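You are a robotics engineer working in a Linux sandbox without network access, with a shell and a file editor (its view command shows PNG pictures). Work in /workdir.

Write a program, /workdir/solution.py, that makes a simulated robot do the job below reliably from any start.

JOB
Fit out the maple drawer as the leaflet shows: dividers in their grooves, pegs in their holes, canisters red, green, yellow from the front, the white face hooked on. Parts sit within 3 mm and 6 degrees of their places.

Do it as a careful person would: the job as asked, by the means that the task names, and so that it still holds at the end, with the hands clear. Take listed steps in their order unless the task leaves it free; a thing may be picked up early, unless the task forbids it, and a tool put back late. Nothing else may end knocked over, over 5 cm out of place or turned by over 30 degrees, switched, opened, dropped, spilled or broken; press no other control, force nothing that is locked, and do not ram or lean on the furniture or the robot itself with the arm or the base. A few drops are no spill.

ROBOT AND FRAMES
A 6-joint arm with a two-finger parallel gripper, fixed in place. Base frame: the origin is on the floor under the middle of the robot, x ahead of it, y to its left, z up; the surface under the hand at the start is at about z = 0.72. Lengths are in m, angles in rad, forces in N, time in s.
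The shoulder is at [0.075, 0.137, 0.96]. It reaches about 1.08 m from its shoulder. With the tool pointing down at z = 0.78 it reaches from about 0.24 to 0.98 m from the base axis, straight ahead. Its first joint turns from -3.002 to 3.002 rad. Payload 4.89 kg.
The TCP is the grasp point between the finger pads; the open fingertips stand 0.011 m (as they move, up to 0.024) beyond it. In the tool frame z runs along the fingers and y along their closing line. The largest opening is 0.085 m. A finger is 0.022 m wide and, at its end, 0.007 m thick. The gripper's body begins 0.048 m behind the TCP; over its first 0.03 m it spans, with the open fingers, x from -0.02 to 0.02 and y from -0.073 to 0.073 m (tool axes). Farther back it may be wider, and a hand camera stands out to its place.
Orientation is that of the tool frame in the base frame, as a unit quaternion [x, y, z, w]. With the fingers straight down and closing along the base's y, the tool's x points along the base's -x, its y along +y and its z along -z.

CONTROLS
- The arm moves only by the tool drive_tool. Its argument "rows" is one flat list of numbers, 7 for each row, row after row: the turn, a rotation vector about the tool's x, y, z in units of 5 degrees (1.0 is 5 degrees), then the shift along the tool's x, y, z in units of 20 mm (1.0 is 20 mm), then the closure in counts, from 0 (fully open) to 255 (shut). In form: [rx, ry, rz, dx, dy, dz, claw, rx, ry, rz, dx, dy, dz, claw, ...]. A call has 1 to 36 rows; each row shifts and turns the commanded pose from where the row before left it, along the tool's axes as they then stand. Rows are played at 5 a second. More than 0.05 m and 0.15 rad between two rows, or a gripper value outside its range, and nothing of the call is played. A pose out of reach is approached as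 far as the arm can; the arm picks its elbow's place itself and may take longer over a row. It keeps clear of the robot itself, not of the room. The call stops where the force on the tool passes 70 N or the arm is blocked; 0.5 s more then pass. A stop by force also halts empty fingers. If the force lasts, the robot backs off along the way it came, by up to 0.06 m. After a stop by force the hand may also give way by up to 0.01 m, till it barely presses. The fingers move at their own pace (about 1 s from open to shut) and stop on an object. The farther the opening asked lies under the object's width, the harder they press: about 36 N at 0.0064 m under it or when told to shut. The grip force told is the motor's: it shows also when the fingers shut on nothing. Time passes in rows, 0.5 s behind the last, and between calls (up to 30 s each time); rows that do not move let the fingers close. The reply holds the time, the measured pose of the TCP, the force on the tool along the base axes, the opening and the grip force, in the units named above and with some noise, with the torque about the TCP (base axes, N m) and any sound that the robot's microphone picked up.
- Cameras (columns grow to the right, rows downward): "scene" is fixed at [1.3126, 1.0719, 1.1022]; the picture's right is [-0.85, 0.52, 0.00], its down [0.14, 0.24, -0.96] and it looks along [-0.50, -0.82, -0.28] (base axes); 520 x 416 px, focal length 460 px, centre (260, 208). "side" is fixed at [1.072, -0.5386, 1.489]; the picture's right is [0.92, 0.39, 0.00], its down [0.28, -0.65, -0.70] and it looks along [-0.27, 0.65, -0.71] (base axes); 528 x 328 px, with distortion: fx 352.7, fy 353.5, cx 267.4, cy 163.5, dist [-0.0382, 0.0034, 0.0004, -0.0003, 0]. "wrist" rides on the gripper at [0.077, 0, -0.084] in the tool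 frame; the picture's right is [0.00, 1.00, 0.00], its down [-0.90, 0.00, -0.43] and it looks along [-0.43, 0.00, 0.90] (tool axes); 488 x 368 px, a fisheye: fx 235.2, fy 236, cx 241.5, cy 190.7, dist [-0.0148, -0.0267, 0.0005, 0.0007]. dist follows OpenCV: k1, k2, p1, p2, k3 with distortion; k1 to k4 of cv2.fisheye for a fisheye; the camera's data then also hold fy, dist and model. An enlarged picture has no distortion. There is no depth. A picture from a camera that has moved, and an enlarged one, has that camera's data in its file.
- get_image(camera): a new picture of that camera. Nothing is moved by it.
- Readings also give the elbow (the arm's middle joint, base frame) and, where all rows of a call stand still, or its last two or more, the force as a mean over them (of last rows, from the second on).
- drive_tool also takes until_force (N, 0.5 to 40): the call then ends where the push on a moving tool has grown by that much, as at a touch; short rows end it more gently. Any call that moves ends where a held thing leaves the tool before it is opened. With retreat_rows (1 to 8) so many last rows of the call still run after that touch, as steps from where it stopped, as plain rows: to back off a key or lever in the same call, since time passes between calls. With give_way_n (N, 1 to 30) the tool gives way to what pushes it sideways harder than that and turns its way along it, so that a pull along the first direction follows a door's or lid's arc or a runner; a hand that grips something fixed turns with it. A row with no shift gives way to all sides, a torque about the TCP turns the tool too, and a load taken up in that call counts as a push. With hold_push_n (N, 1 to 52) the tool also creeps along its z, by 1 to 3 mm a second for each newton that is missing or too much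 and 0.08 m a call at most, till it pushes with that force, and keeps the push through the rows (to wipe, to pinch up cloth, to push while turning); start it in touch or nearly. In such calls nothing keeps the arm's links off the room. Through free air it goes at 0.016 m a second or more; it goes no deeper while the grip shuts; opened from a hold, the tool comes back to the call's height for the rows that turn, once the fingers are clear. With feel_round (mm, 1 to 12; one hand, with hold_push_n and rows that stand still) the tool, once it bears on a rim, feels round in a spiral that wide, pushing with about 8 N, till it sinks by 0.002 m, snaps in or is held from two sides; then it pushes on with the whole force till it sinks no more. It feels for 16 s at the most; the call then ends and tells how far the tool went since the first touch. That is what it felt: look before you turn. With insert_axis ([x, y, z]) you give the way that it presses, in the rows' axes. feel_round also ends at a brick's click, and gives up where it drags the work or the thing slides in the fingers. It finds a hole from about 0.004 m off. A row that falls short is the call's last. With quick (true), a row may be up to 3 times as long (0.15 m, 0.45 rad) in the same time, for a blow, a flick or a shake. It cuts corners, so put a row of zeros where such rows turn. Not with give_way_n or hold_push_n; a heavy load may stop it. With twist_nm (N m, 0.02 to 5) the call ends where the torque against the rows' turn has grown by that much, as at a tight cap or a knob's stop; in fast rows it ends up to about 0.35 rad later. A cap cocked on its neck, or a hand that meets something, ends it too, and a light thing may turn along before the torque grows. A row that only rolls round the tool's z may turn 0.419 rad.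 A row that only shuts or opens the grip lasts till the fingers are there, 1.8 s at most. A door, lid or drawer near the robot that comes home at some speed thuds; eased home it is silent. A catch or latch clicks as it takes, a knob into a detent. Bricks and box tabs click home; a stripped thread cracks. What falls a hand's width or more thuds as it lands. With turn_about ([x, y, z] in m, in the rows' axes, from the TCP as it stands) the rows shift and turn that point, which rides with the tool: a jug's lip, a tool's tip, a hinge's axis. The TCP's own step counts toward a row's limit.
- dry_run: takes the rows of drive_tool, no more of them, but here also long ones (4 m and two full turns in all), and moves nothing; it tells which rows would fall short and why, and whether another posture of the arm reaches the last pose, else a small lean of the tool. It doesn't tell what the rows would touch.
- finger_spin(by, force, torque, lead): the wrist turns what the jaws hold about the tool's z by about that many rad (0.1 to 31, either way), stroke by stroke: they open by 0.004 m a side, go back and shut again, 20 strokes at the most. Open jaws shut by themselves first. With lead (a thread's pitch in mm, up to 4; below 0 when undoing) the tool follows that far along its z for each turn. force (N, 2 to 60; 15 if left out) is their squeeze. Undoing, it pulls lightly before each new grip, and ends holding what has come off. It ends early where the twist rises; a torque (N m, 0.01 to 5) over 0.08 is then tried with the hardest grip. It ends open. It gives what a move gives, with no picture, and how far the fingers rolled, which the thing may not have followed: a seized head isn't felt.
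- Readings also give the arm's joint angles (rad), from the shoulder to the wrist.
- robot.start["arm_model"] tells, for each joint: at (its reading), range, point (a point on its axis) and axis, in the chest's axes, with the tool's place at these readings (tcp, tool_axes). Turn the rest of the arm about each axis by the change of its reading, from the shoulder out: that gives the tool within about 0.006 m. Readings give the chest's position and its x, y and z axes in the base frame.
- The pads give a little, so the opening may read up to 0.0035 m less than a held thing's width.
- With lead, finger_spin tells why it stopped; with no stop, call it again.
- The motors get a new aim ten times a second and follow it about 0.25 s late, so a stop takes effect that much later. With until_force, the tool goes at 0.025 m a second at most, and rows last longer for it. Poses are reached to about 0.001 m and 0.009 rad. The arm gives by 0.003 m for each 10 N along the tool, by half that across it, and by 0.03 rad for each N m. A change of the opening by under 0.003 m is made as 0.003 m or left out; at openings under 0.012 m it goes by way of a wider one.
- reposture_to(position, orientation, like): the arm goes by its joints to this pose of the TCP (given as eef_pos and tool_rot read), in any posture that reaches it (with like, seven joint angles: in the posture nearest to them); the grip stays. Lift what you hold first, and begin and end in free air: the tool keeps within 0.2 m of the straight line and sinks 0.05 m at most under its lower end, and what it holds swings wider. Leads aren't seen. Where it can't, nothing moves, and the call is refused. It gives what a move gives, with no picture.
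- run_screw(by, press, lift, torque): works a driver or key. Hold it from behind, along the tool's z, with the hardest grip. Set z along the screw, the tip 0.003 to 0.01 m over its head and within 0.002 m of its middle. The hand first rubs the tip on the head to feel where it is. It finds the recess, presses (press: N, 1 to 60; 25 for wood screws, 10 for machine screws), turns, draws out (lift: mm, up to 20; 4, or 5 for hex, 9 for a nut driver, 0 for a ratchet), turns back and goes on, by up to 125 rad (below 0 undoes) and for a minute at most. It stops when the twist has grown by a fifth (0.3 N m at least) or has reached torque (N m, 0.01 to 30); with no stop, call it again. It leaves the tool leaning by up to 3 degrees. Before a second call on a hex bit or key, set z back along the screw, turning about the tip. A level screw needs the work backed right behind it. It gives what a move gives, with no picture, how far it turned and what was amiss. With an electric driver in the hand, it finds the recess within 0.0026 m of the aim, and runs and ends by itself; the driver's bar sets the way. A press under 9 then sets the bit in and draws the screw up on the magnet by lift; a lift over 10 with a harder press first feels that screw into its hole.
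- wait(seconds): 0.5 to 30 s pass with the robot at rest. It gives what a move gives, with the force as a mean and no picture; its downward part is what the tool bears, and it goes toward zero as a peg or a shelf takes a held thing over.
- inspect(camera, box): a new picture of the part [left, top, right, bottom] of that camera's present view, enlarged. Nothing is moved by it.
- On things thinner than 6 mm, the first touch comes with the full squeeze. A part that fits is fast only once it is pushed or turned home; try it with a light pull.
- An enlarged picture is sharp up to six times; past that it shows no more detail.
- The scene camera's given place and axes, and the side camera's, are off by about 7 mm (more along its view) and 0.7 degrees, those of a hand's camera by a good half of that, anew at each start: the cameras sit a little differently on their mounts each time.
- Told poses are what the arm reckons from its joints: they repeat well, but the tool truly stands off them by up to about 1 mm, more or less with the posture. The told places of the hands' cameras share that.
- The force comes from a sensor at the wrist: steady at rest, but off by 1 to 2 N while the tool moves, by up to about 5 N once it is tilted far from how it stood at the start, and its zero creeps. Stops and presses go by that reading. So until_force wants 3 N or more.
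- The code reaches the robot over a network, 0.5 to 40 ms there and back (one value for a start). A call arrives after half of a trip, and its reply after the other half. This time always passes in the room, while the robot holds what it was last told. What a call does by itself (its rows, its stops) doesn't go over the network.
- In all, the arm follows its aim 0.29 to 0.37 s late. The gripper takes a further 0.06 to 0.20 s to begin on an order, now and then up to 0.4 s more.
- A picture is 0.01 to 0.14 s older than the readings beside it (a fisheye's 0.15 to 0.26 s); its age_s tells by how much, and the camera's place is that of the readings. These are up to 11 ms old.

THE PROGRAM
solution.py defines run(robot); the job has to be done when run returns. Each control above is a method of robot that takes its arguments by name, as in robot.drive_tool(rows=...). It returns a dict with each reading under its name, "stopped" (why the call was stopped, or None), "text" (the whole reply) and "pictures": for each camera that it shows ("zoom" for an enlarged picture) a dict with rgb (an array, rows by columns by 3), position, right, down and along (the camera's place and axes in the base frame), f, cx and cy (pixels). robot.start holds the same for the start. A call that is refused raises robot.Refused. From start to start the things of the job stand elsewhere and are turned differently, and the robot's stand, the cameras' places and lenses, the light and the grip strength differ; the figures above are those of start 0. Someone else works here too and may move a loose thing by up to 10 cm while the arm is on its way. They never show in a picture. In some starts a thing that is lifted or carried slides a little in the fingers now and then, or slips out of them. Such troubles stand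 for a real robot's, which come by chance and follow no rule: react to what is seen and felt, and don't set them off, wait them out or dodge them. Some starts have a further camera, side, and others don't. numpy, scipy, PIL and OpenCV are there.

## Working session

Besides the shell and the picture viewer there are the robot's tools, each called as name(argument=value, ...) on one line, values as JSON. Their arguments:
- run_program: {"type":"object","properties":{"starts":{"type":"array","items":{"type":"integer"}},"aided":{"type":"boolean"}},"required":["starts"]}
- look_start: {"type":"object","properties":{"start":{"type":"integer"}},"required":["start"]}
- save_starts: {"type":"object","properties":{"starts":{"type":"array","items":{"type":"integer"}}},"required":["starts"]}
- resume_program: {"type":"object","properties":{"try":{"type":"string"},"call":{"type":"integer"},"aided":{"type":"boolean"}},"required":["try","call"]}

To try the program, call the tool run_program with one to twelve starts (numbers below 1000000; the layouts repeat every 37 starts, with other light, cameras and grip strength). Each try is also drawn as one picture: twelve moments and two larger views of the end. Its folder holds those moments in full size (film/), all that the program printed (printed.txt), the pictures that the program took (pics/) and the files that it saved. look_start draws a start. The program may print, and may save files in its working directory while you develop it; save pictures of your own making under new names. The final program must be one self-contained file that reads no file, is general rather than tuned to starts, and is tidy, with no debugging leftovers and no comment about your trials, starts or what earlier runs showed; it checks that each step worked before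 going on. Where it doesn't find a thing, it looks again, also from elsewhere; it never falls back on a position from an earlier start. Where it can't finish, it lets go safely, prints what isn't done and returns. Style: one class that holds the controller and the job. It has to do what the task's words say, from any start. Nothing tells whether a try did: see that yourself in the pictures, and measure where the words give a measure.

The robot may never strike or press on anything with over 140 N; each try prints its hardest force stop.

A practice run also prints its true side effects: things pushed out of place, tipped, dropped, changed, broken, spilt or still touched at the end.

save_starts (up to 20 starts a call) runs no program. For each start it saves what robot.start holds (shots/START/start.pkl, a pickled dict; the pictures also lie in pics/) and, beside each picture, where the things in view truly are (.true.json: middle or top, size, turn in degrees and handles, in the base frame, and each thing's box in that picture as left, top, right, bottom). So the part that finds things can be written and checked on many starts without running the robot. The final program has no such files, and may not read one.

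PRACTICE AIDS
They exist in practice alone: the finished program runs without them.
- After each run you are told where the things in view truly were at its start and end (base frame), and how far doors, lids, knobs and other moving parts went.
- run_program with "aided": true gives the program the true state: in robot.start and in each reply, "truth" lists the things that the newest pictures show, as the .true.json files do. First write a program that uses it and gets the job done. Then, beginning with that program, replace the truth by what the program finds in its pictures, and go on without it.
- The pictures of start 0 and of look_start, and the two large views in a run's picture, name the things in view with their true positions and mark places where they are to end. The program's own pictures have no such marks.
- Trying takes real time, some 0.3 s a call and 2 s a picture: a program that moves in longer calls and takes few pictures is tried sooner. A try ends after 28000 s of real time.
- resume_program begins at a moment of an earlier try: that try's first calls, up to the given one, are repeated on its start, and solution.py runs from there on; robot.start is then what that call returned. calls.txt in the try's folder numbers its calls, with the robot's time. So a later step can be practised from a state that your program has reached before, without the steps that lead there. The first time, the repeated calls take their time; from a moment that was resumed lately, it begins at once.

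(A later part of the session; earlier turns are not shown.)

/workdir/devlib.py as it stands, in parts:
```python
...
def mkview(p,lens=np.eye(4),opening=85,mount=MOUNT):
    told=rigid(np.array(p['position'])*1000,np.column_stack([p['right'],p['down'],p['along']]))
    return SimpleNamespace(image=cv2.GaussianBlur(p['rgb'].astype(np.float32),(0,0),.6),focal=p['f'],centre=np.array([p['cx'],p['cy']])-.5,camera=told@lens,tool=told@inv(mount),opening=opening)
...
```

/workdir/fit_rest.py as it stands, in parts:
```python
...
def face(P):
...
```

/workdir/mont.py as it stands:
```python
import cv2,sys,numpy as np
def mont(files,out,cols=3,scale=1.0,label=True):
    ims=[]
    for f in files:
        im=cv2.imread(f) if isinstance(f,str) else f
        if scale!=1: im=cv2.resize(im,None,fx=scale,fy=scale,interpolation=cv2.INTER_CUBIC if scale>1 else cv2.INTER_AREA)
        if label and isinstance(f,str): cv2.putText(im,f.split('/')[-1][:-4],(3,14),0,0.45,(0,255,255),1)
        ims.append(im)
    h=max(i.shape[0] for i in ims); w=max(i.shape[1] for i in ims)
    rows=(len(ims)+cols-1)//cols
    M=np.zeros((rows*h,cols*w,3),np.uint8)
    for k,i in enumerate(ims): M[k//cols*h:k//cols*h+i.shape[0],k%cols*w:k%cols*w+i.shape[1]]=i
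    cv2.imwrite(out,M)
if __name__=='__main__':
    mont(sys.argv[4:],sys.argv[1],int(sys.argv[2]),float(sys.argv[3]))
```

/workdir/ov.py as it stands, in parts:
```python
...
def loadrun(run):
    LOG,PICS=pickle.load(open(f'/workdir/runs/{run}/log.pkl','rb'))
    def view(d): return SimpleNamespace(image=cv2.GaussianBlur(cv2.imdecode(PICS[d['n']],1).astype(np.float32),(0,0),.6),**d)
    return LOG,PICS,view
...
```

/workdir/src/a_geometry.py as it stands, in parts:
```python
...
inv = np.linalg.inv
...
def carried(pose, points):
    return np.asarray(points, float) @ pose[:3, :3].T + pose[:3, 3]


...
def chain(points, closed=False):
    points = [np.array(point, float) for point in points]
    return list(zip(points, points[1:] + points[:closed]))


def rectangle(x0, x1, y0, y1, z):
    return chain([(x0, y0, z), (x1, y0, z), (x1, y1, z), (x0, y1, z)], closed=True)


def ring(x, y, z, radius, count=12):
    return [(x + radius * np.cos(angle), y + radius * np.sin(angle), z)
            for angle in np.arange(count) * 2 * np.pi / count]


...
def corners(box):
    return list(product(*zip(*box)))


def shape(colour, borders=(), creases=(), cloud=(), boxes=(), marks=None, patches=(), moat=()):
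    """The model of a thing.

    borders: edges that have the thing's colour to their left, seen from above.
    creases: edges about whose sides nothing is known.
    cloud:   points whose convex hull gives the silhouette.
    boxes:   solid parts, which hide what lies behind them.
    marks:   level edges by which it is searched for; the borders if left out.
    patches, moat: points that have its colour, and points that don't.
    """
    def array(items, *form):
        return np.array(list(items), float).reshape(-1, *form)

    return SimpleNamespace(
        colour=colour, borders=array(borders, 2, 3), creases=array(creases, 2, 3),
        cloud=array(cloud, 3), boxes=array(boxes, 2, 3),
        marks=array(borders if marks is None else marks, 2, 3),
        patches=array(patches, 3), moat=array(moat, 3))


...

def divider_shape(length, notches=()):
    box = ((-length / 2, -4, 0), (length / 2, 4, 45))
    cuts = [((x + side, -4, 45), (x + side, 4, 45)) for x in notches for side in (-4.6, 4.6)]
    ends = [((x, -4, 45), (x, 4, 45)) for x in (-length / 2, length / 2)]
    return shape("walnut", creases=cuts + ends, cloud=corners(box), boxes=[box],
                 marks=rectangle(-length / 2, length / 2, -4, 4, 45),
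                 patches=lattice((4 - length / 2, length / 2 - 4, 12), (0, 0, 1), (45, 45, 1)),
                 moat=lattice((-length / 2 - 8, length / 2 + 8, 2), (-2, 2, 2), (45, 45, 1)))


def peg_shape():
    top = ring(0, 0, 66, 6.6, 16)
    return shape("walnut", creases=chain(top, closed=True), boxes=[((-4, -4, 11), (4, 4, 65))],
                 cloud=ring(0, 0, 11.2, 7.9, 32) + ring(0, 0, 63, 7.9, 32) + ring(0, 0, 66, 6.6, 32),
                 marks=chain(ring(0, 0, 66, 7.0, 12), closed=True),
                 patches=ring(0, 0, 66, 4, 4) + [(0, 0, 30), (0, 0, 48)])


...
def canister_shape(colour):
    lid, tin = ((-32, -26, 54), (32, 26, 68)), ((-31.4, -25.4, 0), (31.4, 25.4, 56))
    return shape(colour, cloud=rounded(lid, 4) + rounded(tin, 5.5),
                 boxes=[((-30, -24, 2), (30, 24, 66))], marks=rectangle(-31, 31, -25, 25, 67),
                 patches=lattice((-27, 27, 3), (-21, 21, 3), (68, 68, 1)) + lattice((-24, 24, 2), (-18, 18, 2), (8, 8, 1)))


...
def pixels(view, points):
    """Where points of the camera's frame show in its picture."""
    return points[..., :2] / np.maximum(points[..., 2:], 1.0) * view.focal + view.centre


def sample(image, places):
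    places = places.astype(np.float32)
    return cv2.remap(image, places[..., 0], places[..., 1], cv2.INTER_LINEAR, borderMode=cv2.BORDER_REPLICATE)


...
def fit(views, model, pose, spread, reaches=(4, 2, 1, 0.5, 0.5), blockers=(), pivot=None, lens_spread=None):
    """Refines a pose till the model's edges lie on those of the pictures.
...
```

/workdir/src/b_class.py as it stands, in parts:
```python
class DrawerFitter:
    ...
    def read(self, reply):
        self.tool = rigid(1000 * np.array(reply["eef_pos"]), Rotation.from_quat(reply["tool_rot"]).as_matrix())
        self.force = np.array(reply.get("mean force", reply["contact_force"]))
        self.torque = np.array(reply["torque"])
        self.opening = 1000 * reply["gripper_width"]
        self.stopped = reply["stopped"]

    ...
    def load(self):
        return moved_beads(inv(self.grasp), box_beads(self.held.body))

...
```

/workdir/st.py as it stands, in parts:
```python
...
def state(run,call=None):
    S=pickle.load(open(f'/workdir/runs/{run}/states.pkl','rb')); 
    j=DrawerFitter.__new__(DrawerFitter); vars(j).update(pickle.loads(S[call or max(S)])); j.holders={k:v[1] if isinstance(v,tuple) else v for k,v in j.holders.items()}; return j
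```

```bash
cd /workdir && sed -n 330,386p src/a_geometry.py; echo ------; cat src/z_dev.py; echo ------; cat build.py; echo -----; cat t18.py; echo -----; cat st.py; echo ----; cat lg.sh; echo; cat plan_test.py
```

```text
        kinds = np.round((np.array(normals) + np.radians(yaw)) * bins / np.pi).astype(int) % bins
        for group, keys in zip(groups, (kinds, ["tone"] * len(groups[1]), ["tone"] * len(groups[2]))):
            total = 0.0
            for (x, y, _), height, key in zip(np.round(carried(turned, group) / step).astype(int), group[:, 2], keys):
                x, y = x + column + span + rim, y + row + span + rim
                total = total + layers[height, key][pace > 1][y - half:y + half + 1:pace, x - half:x + half + 1:pace]
            means.append(total / max(len(group), 1))
        return means[0] * (0.15 + 0.85 * means[1]) * (1 - 0.4 * means[2])

    pitch = min(np.degrees(stride * step / radius), 8.0)
    yaws = heading(around) + np.linspace(-turns, turns, 2 * int(np.ceil(turns / pitch)) + 1)
    coarse = np.array([scores(yaw, 0, 0, span, stride) for yaw in yaws])
    found = []
    for _ in range(count):
        k, row, column = np.unravel_index(coarse.argmax(), coarse.shape)
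        others = abs((yaws - yaws[k] + 180) % 360 - 180) < 30
        coarse[others, max(row - 3, 0):row + 4, max(column - 3, 0):column + 4] = 0
        row, column = row * stride - span, column * stride - span
        near = yaws[k] + np.linspace(-pitch, pitch, 7 if turns else 1) * bool(turns)
        fine = np.array([scores(yaw, column, row, stride + 1, 1) for yaw in near])
        k, down, right = np.unravel_index(fine.argmax(), fine.shape)
        offset = (np.array([column + right, row + down]) - stride - 1) * step
        found.append((float(fine.max()), frame(*(centre[:2] + offset), centre[2], near[k])))
    return sorted(found, key=lambda item: -item[0])


def match(view, model, pose, reach, blockers):
    """Looks for a model's edges in a picture, within reach of where the pose puts them."""
    placed = inv(view.camera) @ pose
    outline = np.zeros((0, 2, 3))
    if len(model.cloud):
        flat = pixels(view, carried(placed, model.cloud)).astype(np.float32)
        hull = model.cloud[cv2.convexHull(flat, clockwise=True, returnPoints=False)[:, 0]]
        outline = np.stack([hull, np.roll(hull, -1, 0)], 1)
    edges = np.concatenate([outline, model.borders, model.creases])
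    sided = np.arange(len(edges)) < len(outline) + len(model.borders)
    lengths = np.linalg.norm(np.diff(pixels(view, carried(placed, edges)), axis=1)[:, 0], axis=1)
    counts = np.clip(np.round(lengths / 5), 1, 120).astype(int)
    owner = np.repeat(np.arange(len(edges)), counts)
    shares = np.concatenate([(np.arange(count) + 0.5) / count for count in counts])
    run = edges[owner, 1] - edges[owner, 0]
    points = edges[owner, 0] + shares[:, None] * run
    seen = carried(placed, points)
    places = pixels(view, seen)
    tangents = pixels(view, carried(placed, points + 1e-3 * run)) - places
    tangents /= np.linalg.norm(tangents, axis=1, keepdims=True) + 1e-12
    keep = (places > 4).all(1) & (places < np.array(view.image.shape[1::-1]) - 5).all(1) & (seen[:, 2] > 20)
    for boxes, where in [(model.boxes, pose), (hand_boxes(view.opening), view.tool), *blockers]:
        local = inv(where)
        keep[keep] = ~hidden(carried(local, view.camera[:3, 3]), carried(local @ pose, points[keep]), boxes)
    if not keep.any():
        return None
    owner, points, seen, places, tangents = (item[keep] for item in (owner, points, seen, places, tangents))
    normals = np.stack([-tangents[:, 1], tangents[:, 0]], 1)
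    scale = view.focal / seen[:, 2]
    width = np.maximum(reach * scale, 1.75)
    steps = np.arange(-int(2 * width.max()) - 5, int(2 * width.max()) + 6) * 0.5
------


# ======== development hooks ========
import pickle, time, traceback
LOG = []; STATES = {}; RESUME = None
def _show(P):
    e = Rotation.from_matrix(P[:3, :3]).as_euler('ZYX', degrees=True); return '(%.2f %.2f %.2f|%.2f %.2f %.2f)' % (*P[:3, 3], *e)
def _slim(v):
    return {k: x for k, x in vars(v).items() if k != 'image'}
_fit = fit
def fit(views, model, pose, spread, **k):
    r = _fit(views, model, pose, spread, **k)
    LOG.append(dict(kind='fit', views=[_slim(v) for v in views], model=vars(model), pose=pose, spread=spread, k=k, out=r.pose, quality=r.quality))
    if VERBOSE: print('    fit', model.colour, [v.n for v in views], 'q%.2f' % r.quality, _show(r.pose), 'd', _show(inv(pose) @ r.pose))
    return r
_scan = scan
def scan(view, model, around, reach, turns, count=3):
    r = _scan(view, model, around, reach, turns, count)
    LOG.append(dict(kind='scan', views=[_slim(view)], model=vars(model), pose=around, reach=reach, turns=turns, out=r[0][1], all=r))
    if VERBOSE: print('    scan', model.colour, view.n, [round(s, 2) for s, _ in r], _show(r[0][1]))
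    return r
VERBOSE = True
class Spy:
    def __init__(s, robot): s.robot, s.start, s.Refused, s.n, s.t, s.truth = robot, robot.start, robot.Refused, 0, robot.start['time'], robot.start.get('truth')
    def __getattr__(s, name):
        def call(**k):
            r = getattr(s.robot, name)(**k); s.n += 1; s.t = r.get('time', s.t)
            if r.get('truth'): s.truth = r['truth']
            if name == 'inspect': s.pic = r['pictures']['zoom']
            elif 'eef_pos' in r:
                print('  #%d t%.1f %s%s' % (s.n, s.t, name if name != 'drive_tool' else '%dr' % (len(k['rows']) // 7), ''.join(' %s=%s' % i for i in k.items() if i[0] != 'rows')), np.round(np.array(r['eef_pos']) * 1000, 1), 'F', r.get('mean force', r['contact_force']), 'T', r['torque'], 'w%.1f' % (1000 * r['gripper_width']), (r['stopped'] or '')[:70], *[l for l in r['text'].split('\n') if 'sound' in l or 'heard' in l or 'felt' in l])
            return r
        return call
def _wrap(name):
    f = getattr(DrawerFitter, name)
    def g(self, *a, **k):
        if name == 'fit_part' or name == 'locate' and a[0].last_seen is not None:
            STATES[self.robot.n] = pickle.dumps({k: v for k, v in vars(self).items() if k != 'robot'}); print('STATE', self.robot.n)
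        print('>', name, *[x.name for x in a if hasattr(x, 'name')], 't%.0f' % self.robot.t); r = f(self, *a, **k)
        if name in ('sight', 'level'): print('  grasp', _show(self.grasp @ DOWN), 'drawer', _show(self.drawer), r, 'held', _show(self.pose_of(self.held)))
        if name == 'sight' and self.robot.truth:
            t = min(self.robot.truth, key=lambda t: np.linalg.norm(1000 * np.array(t['centre']) - self.tool[:3, 3])); print('  TRUTH', t['name'], t['centre'], t['yaw'], t['tilt'], t['foot_top_z'])
        if name == 'survey': print('  drawer', _show(self.drawer), 'lens', _show(self.lens), 'leaflet', _show(self.leaflet), 'mount', _show(self.mount))
        if name in ('shows_in_place', 'check_place'): print('  =', r, 'q%.2f' % LOG[-1]['quality'], _show(inv(LOG[-1]['pose']) @ LOG[-1]['out']))
        if name == 'search_leaflet': print('  leaflet', _show(self.leaflet), [(t['centre'], t['yaw']) for t in self.robot.truth or [] if t['name'] == 'leaflet'])
        if name == 'take' and r: print('  grasp', _show(self.grasp @ DOWN))
        return r
    setattr(DrawerFitter, name, g)
for _n in ('survey', 'locate', 'take', 'put_in', 'sight', 'wiggle', 'level', 'fit_part', 'is_seated', 'let_go', 'bring_nearer', 'move_leaflet', 'recover', 'set_down', 'settle_face', 'grip_deeper', 'search_drawer', 'search_leaflet', 'shows_in_place', 'check_place'):
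    if hasattr(DrawerFitter, _n): _wrap(_n)
_look = DrawerFitter.look
PICS = {}
def _look2(self, *a, **k):
    v = _look(self, *a, **k); v.n = self.robot.n; PICS[v.n] = cv2.imencode('.png', self.robot.pic['rgb'])[1]; return v
DrawerFitter.look = _look2
def run(robot):
    import sys; out = sys.stdout; sys.stdout = open('dev.txt', 'w', buffering=1)
    spy = Spy(robot); t = time.time()
    if RESUME:
        job = DrawerFitter.__new__(DrawerFitter); vars(job).update(pickle.loads(__import__('zlib').decompress(__import__('base64').b64decode(RESUME[1])))); job.robot = spy; spy.n = RESUME[0]; DrawerFitter.survey = lambda s: None
    else:
        job = DrawerFitter(spy); job.fisheye = {**job.fisheye, 'rgb': np.zeros_like(job.fisheye['rgb'][:, :, :1])}
    try:
        PLAN(job)
    except Exception:
        traceback.print_exc(file=__import__('sys').stdout); print('TRUTH', spy.truth)
    pickle.dump((LOG, PICS), open('log.pkl', 'wb')); pickle.dump(STATES, open('states.pkl', 'wb'))
    sys.stdout.close(); sys.stdout = out; print(*[l[:110] for l in open('dev.txt') if l[0] not in ' >S' and not l.startswith('TRUTH')][-6:], sep='')
    print('END t%.0f real %.0f done' % (spy.t, time.time() - t), ''.join('x' if p.done else '-' for p in job.parts))
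------
import sys,pickle,zlib,base64
"""build.py [dev|planX.py] [RUN CALL]"""
src=open('/workdir/src/a_geometry.py').read()+open('/workdir/src/b_class.py').read()
if len(sys.argv)>1:
    src+=open('/workdir/src/z_dev.py').read()+('\ndef PLAN(job): job.run()\n' if sys.argv[1]=='dev' else '\n'+open(sys.argv[1]).read())
if len(sys.argv)>2:
    st=pickle.load(open(f'/workdir/runs/{sys.argv[2]}/states.pkl','rb'))[int(sys.argv[3])]
    src+='\nRESUME = (%s, %r)\n'%(sys.argv[3],base64.b64encode(zlib.compress(st)))
open('/workdir/solution.py','w').write(src); compile(src,'solution.py','exec')
-----
from st import *
from ov import loadrun
def wire(im,v,box,P,col,k=1):
    C=np.array(corners(box),float); q=pixels(v,carried(inv(v.camera)@P,C))
    for i in range(8):
        for j in (1,2,4):
            if i&j==0: cv2.line(im,tuple(int(z*8) for z in (q[i]+.5)*k-.5),tuple(int(z*8) for z in (q[i|j]+.5)*k-.5),col,1,cv2.LINE_AA,3)
if __name__=='__main__':
  ims=[]
  for run in sys.argv[1:]:
    LOG,PICS,view=loadrun(run); j=state(run); p=[p for p in j.parts if p.last_seen is not None][0]
    import re
    txt=open(f'runs/{run}/dev.txt').read()
    vs=[]
    for n in sorted(PICS)[-4:]:
        js=sorted(__import__('glob').glob(f'runs/{run}/pics/*zoom*.json'))[sorted(PICS).index(n)]; d=json.load(open(js)); d['rgb']=cv2.imdecode(PICS[n],1)
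        vs.append(mkview(d,j.lens,mount=j.mount))
    if p is j.face: j.holders.pop('face')
    G=np.array(j.ground+list(carried(j.drawer,corners(((-112,-162,0),(112,162,0)))))); plain=j.fixtures()+[(((*G.min(0)[:2]-10,-100),(*G.max(0)[:2]+(10,40),0)),frame(z=TABLE))]; others=j.loose_things(p)+j.leaflet_obstacles()
    t=time.time(); found=hunt(vs,p.model,p.last_seen[:3,3],200,plain,others,p.last_seen); print(run,p.name,'%.1fs'%(time.time()-t))
    for s,P in found: print('   %.2f'%s,show(P))
    for v in vs[:3]:
        im=v.image.astype(np.uint8)[:,:,::-1].copy()
        for k,(s,P) in list(enumerate(found))[::-1][-3:]: wire(im,v,p.body,P,[(0,255,0),(0,200,255),(255,100,0)][k])
        ims.append(im)
    for v in vs[:2]:
        d,vo=strange_colour(v,p.model,plain,others); ims.append(np.dstack([(vo*127+128).astype(np.uint8)]*3))
  mont([cv2.resize(i,(390,390),interpolation=cv2.INTER_AREA) for i in ims],'view/a.png',5)
-----
from devlib import *
exec(open('/workdir/src/b_class.py').read())
def state(run,call=None):
    S=pickle.load(open(f'/workdir/runs/{run}/states.pkl','rb')); 
    j=DrawerFitter.__new__(DrawerFitter); vars(j).update(pickle.loads(S[call or max(S)])); j.holders={k:v[1] if isinstance(v,tuple) else v for k,v in j.holders.items()}; return j
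----
#!/bin/bash
# lg.sh RUN [from] [to] : compact log
cat $(ls runs/$1/dev.txt runs/$1/printed.txt 2>/dev/null | head -1) | grep -v '^    \(fit\|scan\)' | sed -e 's/stopped in row \([0-9]*\): the force on the tool changed.*/STOP row \1/' -e 's/  */ /g' | cut -c1-190 | sed -n "${2:-1},${3:-1000}p"

"""offline: are there grips and routes in each layout?"""
from devlib import *
import lay
exec(open('/workdir/src/b_class.py').read())
DR=pickle.load(open('drawers.pkl','rb'))
class R: pass
def setup(i):
    r=R(); r.start=pickle.load(open(f'shots/{i}/start.pkl','rb')); j=DrawerFitter(r); L=lay.layout(i)
    j.drawer=DR[i]
    if 'leaflet' in L: c,y,_=L['leaflet'][0]; j.leaflet=frame(c[0],c[1],TABLE,y-90)
    else:
        from lay import things
        best=[]
        for cam in ('side','scene'):
            if cam in r.start['pictures']:
                v=mkview(r.start['pictures'][cam]); v.tool=frame(z=5000); best.append(scan(v,j.leaflet_model,j.drawer@frame(-325,0),120,12,count=1)[0])
        j.leaflet=max(best,key=lambda b:b[0])[1]
    j.leaflet_home=j.leaflet; j.ground=[carried(j.leaflet,(-60,0,0)),j.drawer[:3,3]]
    for p in j.canisters: c,y,_=L[p.name][0]; j.note(p,frame(c[0],c[1],TABLE,y-90))
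    c,y,_=L['white drawer face'][0]; j.note(j.face,frame(c[0],c[1],TABLE+6,y+180))
    P=np.mean([c for c,_,_ in L.get('walnut cup peg',[])],0); j.holders['peg']=frame(P[0],P[1],TABLE,L['peg block'][0][1]-90 if 'peg block' in L else 10)
    Rk=np.mean([c for n in L if 'divider' in n for c,_,_ in L[n]],0); j.holders['divider']=frame(Rk[0],Rk[1],TABLE,L['long plain divider'][0][1])
    j.ground+= [q for k in ('peg','divider') for q in carried(j.holders[k],corners(j.HOLDER_BOXES[k][0]))]
    for p in j.dividers+j.pegs: p.done=True; p.pose=j.drawer@p.place
    return j
def gd(g):
    tilt=np.degrees(np.arccos(-g[2,2])); return 't%.0f'%tilt+('up' if g[2,0]>.05 else '')+' a%.0f x%.0f'%((heading(g@DOWN)+45)%90-45,np.hypot(*g[:2,3]))
if __name__=='__main__':
  for i in [int(a) for a in sys.argv[1:]] or range(37):
    t=time.process_time(); j=setup(i); o='%2d'%i
    try:
        for p in j.canisters:
            ch=j.choose(p,j.grips,j.placing)
            if ch is None:
                ch=j.choose(p,j.pinches,j.free_spot)
                if ch is None:
                    goal=j.leaflet_aside(p); g=j.leaflet_grip(j.leaflet_path(goal)); o+=' LEAF(%.0f %.0f y%.0f)'%(*(goal-j.leaflet)[:2,3],g[1,3]); j.leaflet=goal
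                    ch=j.choose(p,j.pinches,j.free_spot)
                o+=' pinch '+gd(ch[0])+' g%.0f'%gap(arm_beads(j.base,p.pose@ch[0]),j.leaflet_obstacles()); j.aim=j.tool=frame(720,450,1000)@DOWN; j.opening=85; j.claw=0; len(j.route(j.aim,j.hover_over(p,ch[0])))
                j.held,j.grasp=p,frame(yaw=45-(heading(ch[0]@DOWN)+45)%90)@ch[0]; j.tool=j.aim=j.within_reach(shifted(p.pose@ch[0],z=20)); j.opening=52
                spot,rt=next((s,r) for s in islice(j.bare_spots(p,j.pose_of(p),j.grasp),0,60,3) if (r:=j.route(j.aim,shifted(s@j.grasp,z=20)))); o+=' ->%.0f,%.0f(%d)'%(*(spot-p.pose)[:2,3],len(rt)); p.pose=spot; j.held=None
                ch=j.choose(p,j.grips,j.placing)
            o+=' %s:'%p.name[0]+gd(ch[0])[:5]+'|'
            j.held,j.grasp=p,ch[0]; j.aim=j.within_reach(shifted(p.pose@ch[0],z=20)); j.opening=52; way=j.placing(p,ch[0]); len(j.route(j.aim,j.over_place(p,way,84)@ch[0]))
            j.held=None; p.done=True; p.pose=j.drawer@p.place
        ch=j.choose(j.face,j.grips,j.placing); o+=' face '+gd(ch[0])[:3]+' lean %s %s'%(j.placing(j.face,ch[0])[1],j.placing(j.face,grip_at(0,102))[1])
        j.held,j.grasp,j.opening=j.face,ch[0],18; len(j.route(j.drawer@j.face.ledge@ch[0]@frame(z=-13),j.over_place(j.face,j.placing(j.face,ch[0]),89.5,8)@ch[0]))
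    except Exception as e: o+=' FAIL '+repr(e)
    print(o,'%.0fs'%(time.process_time()-t),flush=True)
```

```bash
cd /workdir && cp -r src src_v4 && cat t16.py && cat ov.py && cat devlib.py && python3 t16.py 020_start14 && python3 - <<'E'
import pickle
s=pickle.load(open('/workdir/shots/0/start.pkl','rb'))
print(s['arm_model']['range'])
E
```

```text
from st import *
from ov import loadrun
ims=[]
for run in sys.argv[1:]:
    LOG,PICS,view=loadrun(run)
    for n in sorted(PICS)[-4:]: ims.append(cv2.imdecode(PICS[n],1)[:,:,::-1].copy())
mont(ims,'view/a.png',4)
"""ov.py RUN n1 n2 ... : draws the last fit of each model on these pictures"""
from devlib import *
def loadrun(run):
    LOG,PICS=pickle.load(open(f'/workdir/runs/{run}/log.pkl','rb'))
    def view(d): return SimpleNamespace(image=cv2.GaussianBlur(cv2.imdecode(PICS[d['n']],1).astype(np.float32),(0,0),.6),**d)
    return LOG,PICS,view
if __name__=='__main__':
    LOG,PICS,view=loadrun(sys.argv[1]); ims=[]; ns=[int(a) for a in sys.argv[2:]] or list(PICS); k=1.3 if len(ns)<7 else .9 if len(ns)<17 else .6
    for n in ns:
        last={}
        for e in LOG:
            for d in e['views']:
                if d['n']==n: last[e['model']['colour'],len(e['model']['marks'])]=(d,e)
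        im=cv2.resize(cv2.imdecode(PICS[n],1)[:,:,::-1].copy(),None,fx=k,fy=k,interpolation=cv2.INTER_CUBIC if k>1 else cv2.INTER_AREA)
        for d,e in last.values(): im=draw(view(d),[(SimpleNamespace(**e['model']),e['out'],e.get('k',{}).get('blockers',()))],k,im)
        cv2.putText(im,str(n),(3,16),0,.6,(0,255,255),2); ims.append(im)
    mont(ims,'/workdir/view/a.png',min(len(ns),3 if len(ns)<7 else 4 if len(ns)<17 else 6))
import pickle,json,time,sys,cv2,numpy as np
exec(open('/workdir/src/a_geometry.py').read())
from mont import mont
np.set_printoptions(precision=2,suppress=True,linewidth=160)
MOUNT=rigid((77,0,-84),np.array([[0,1,0],[-.902,0,-.431],[-.431,0,.902]]).T)
def mkview(p,lens=np.eye(4),opening=85,mount=MOUNT):
    told=rigid(np.array(p['position'])*1000,np.column_stack([p['right'],p['down'],p['along']]))
    return SimpleNamespace(image=cv2.GaussianBlur(p['rgb'].astype(np.float32),(0,0),.6),focal=p['f'],centre=np.array([p['cx'],p['cy']])-.5,camera=told@lens,tool=told@inv(mount),opening=opening)
def show(P): 
    e=Rotation.from_matrix(P[:3,:3]).as_euler('ZYX',degrees=True); return '(%.2f %.2f %.2f | %.2f %.2f %.2f)'%(*P[:3,3],*e)
def draw(view,items,k=1.5,im=None):
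    """items: (model,pose,blockers)"""
    if im is None: im=cv2.resize(np.clip(view.image,0,255).astype(np.uint8)[:,:,::-1].copy(),None,fx=k,fy=k,interpolation=cv2.INTER_CUBIC)
    for model,pose,bl in items:
        h=match(view,model,pose,.5,bl) if len(model.cloud)+len(model.borders) else None
        if h is None:
            for a,b in pixels(view,carried(inv(view.camera)@pose,model.marks)): cv2.line(im,tuple(int(z) for z in (a+.5)*k),tuple(int(z) for z in (b+.5)*k),(0,255,255),1,cv2.LINE_AA)
            continue
        for a,b,c,s in zip(h.places,h.offsets,h.trust,h.scale): cv2.circle(im,tuple(int(round(z*8)) for z in (a+.5)*k-.5),9,(255,0,0) if c<.3 else (0,220,0) if abs(b)<max(1,.3*s) else (0,0,255),-1,cv2.LINE_AA,3)
    return im
[[-2.96706, 2.96706], [-1.65806, 1.95477], [0.0, 0.0], [0.03491, 2.86234], [-1.15192, 4.76475], [-2.96706, 2.96706], [-3.05433, 3.05433]]
```

View /workdir/view/a.png

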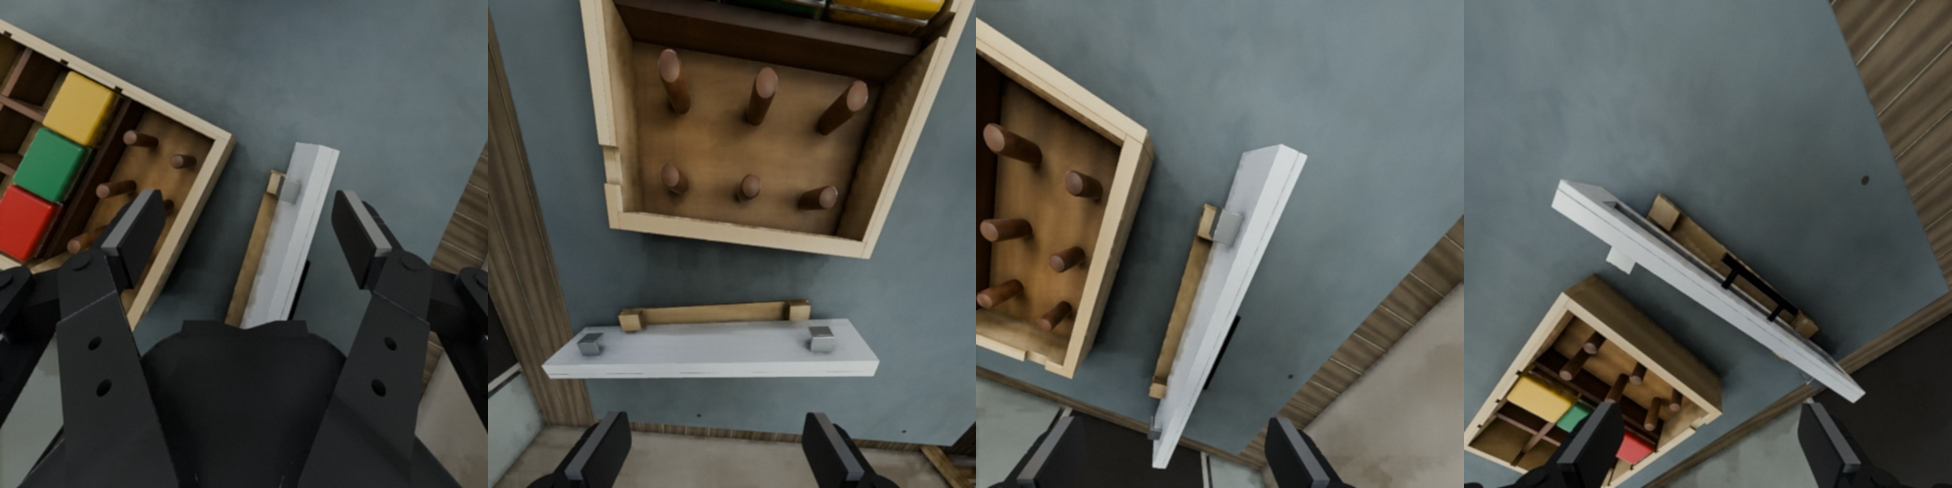

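```bash
cd /workdir && python3 - <<'E'
import re
s=open('src/a_geometry.py').read()
def rep(a,b,n=1):
    global s
    assert s.count(a)==n,(a,s.count(a)); s=s.replace(a,b)
rep('''def shape(colour, borders=(), creases=(), cloud=(), boxes=(), marks=None, patches=(), moat=()):''','''def shape(colour, borders=(), creases=(), cloud=(), boxes=(), marks=None, patches=(), moat=(), telltales=()):''')
rep('''    patches, moat: points that have its colour, and points that don't.
''','''    patches, moat: points that have its colour, and points that don't.
    telltales: edges that tell which way up it is.
''')
rep('''        patches=array(patches, 3), moat=array(moat, 3))''','''        patches=array(patches, 3), moat=array(moat, 3), telltales=array(telltales, 2, 3))''')
rep('''def divider_shape(length, notches=()):
    box = ((-length / 2, -4, 0), (length / 2, 4, 45))
    cuts = [((x + side, -4, 45), (x + side, 4, 45)) for x in notches for side in (-4.6, 4.6)]
    ends = [((x, -4, 45), (x, 4, 45)) for x in (-length / 2, length / 2)]
    return shape("walnut", creases=cuts + ends, cloud=corners(box), boxes=[box],
''','''def divider_shape(length, notches):
    """A notch is given by its x and the z of the edge that it is cut into."""
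    box = ((-length / 2, -4, 0), (length / 2, 4, 45))
    cuts = [((x + side, -4, z), (x + side, 4, z)) for x, z in notches for side in (-4.6, 4.6)]
    rims = [edge for (x, z), y in product(notches, (-4, 4))
            for edge in chain([(x - 4.6, y, z), (x - 4.6, y, 22.5), (x + 4.6, y, 22.5), (x + 4.6, y, z)])]
    ends = [((x, -4, 45), (x, 4, 45)) for x in (-length / 2, length / 2)]
    return shape("walnut", creases=[cut for cut in cuts if cut[0][2]] + ends, cloud=corners(box), boxes=[box],
                 telltales=cuts + rims,
''')
rep('''                 marks=chain(ring(0, 0, 66, 7.0, 12), closed=True),
''','''                 marks=chain(ring(0, 0, 66, 7.0, 12), closed=True),
                 telltales=chain(ring(0, 0, 0, 3.6), closed=True) + list(zip(ring(0, 0, 1, 4), ring(0, 0, 10, 4))),
''')
rep('''                 boxes=[((-30, -24, 2), (30, 24, 66))], marks=rectangle(-31, 31, -25, 25, 67),
''','''                 boxes=[((-30, -24, 2), (30, 24, 66))], marks=rectangle(-31, 31, -25, 25, 67),
                 telltales=rectangle(-32, 32, -26, 26, 54) + rectangle(-32, 32, -26, 26, 52.2),
''')
open('src/a_geometry.py','w').write(s)
E
python3 t16.py 020_start15 020_start19 021_start22
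```

```text
(no output)
```

View /workdir/view/a.png

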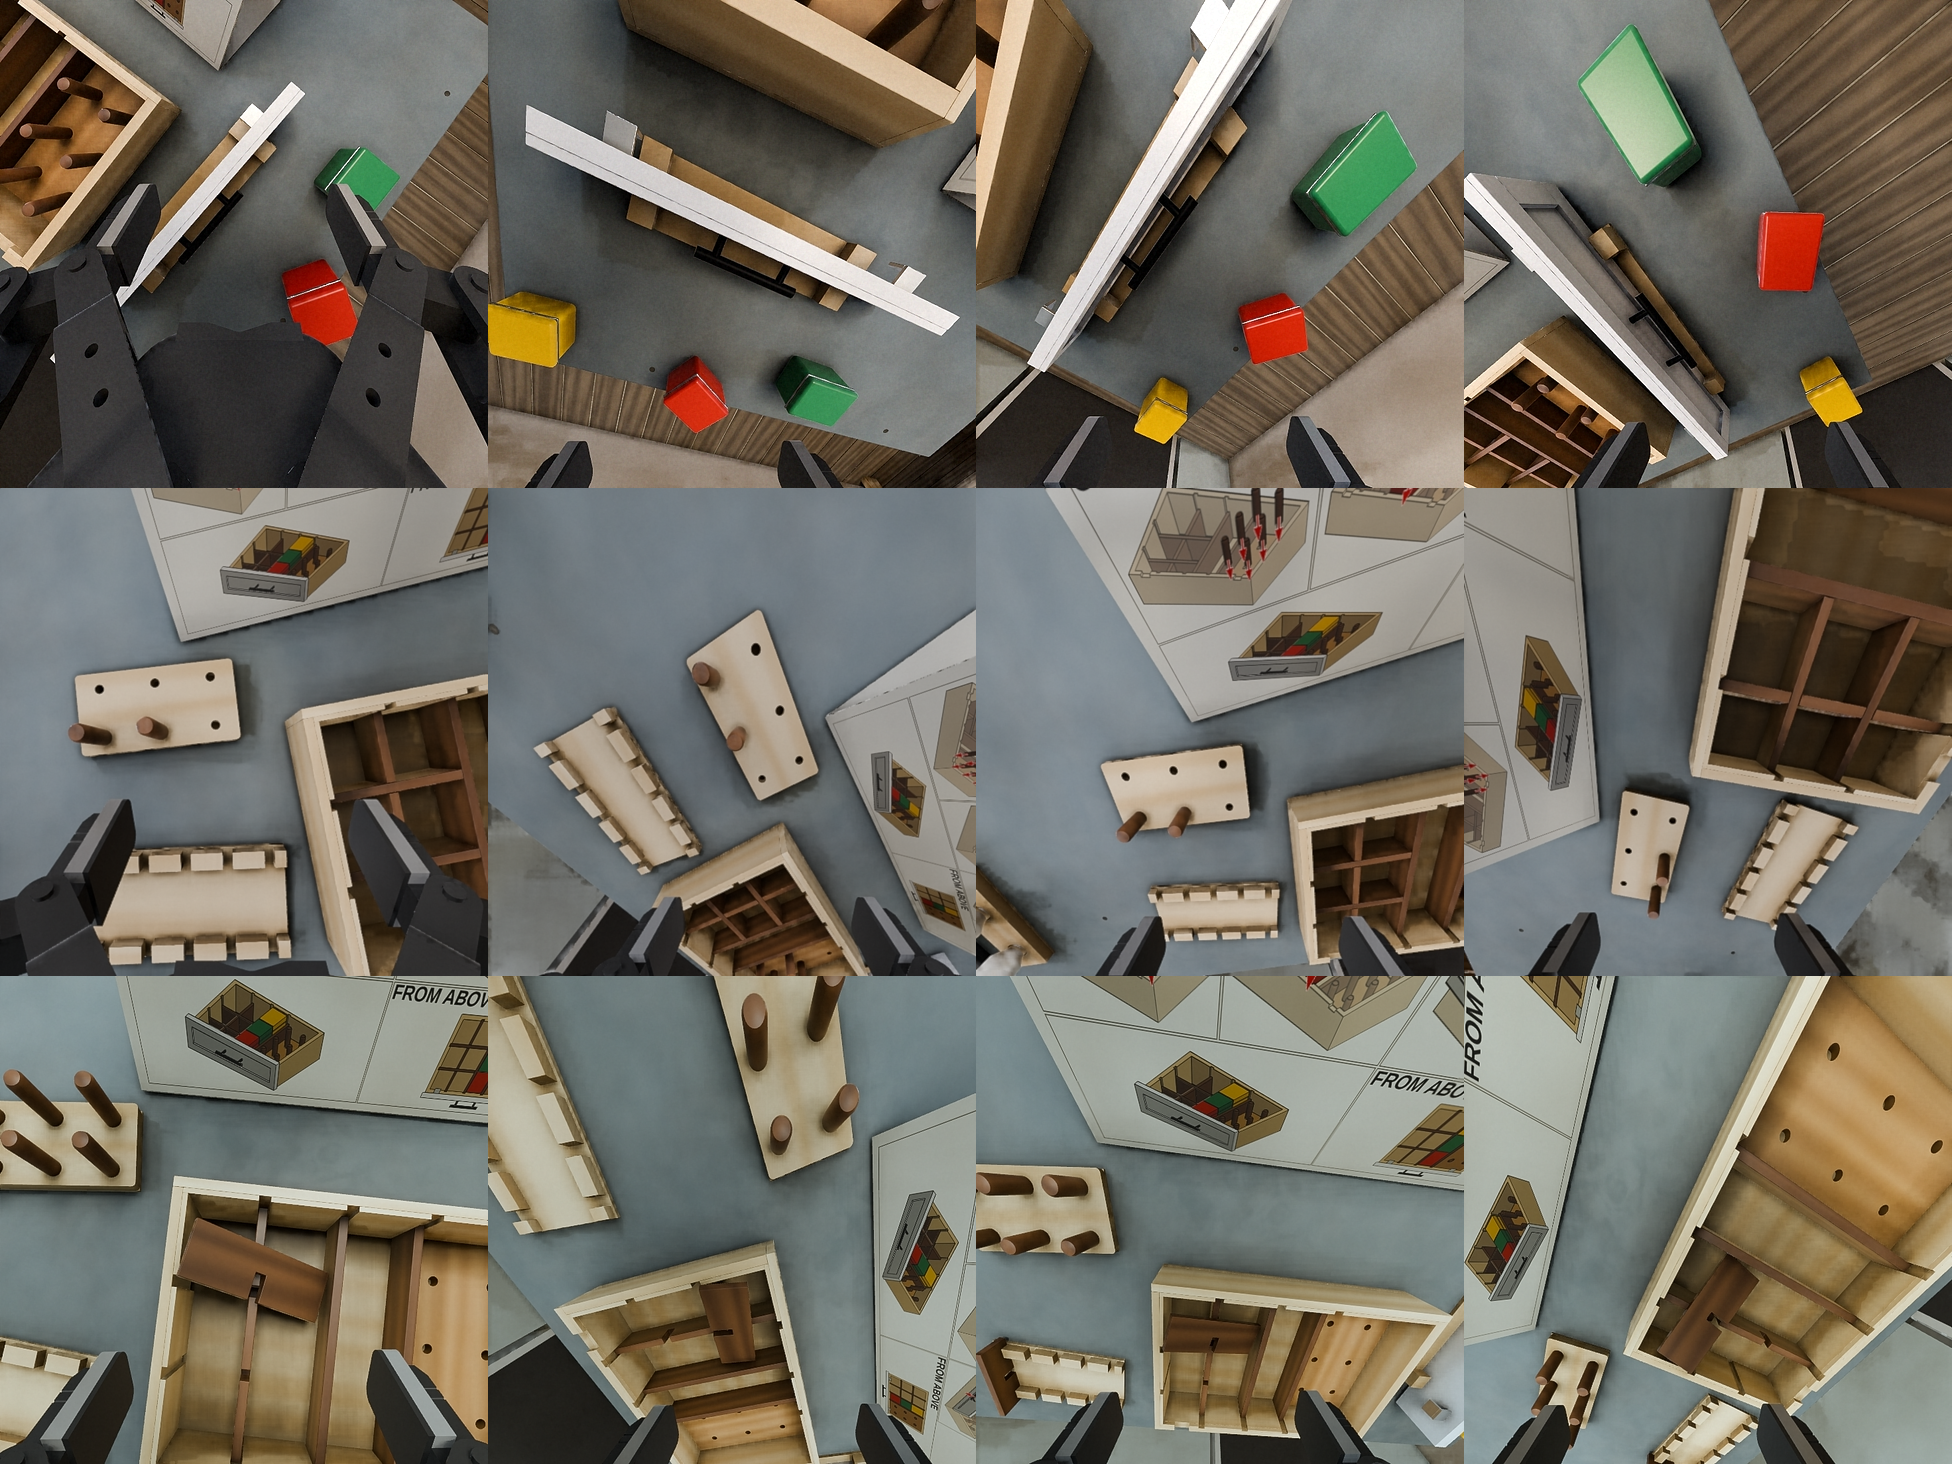

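```bash
cd /workdir && cat > t19.py <<'E'
from st import *
from ov import loadrun
from t18 import wire
import glob
def lastviews(run,j,count=4):
    LOG,PICS,view=loadrun(run); vs=[]
    for n in sorted(PICS)[-count:]:
        js=sorted(glob.glob(f'runs/{run}/pics/*zoom*.json'))[sorted(PICS).index(n)]; d=json.load(open(js)); d['rgb']=cv2.imdecode(PICS[n],1)
        vs.append(mkview(d,j.lens,mount=j.mount))
    return vs
if __name__=='__main__':
    run='020_start15'; j=state(run); vs=lastviews(run,j); P=fit(vs,j.face.model,j.face.pose,(3,3,.3,.1,.1,1)).pose
    ims=[]
    # rectify on planes of the face frame
    for v,plane in ((vs[1],'z45'),(vs[2],'z45'),(vs[3],'y31'),(vs[3],'y9'),(vs[2],'y31')):
        k=4; u=np.arange(-180*k,180*k)/k
        if plane[0]=='z': w=np.arange(50*k,-10*k,-1)/k; G=np.stack(np.broadcast_arrays(u[None],w[:,None],float(plane[1:])),-1)
        else: w=np.arange(95*k,0,-1)/k; G=np.stack(np.broadcast_arrays(u[None],float(plane[1:]),w[:,None]),-1)
        im=np.clip(sample(v.image,pixels(v,carried(inv(v.camera)@P,G)))/255,0,1)**.6*255; im=im.astype(np.uint8)[:,:,::-1].copy()
        for a in range(-180,180,10): cv2.line(im,((a+180)*k,0),((a+180)*k,14 if a%50==0 else 6),(0,0,255),1)
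        for b in range(0,100,10):
            r=int((w[0]-b)*k)
            if r>=0: cv2.line(im,(440,r),(460,r),(0,0,255),1); cv2.putText(im,str(b),(410,r+4),0,.4,(0,0,255),1)
        ims.append(im)
    cv2.imwrite('view/a.png',np.vstack(ims))
E
python3 t19.py
```

```text
(no output)
```

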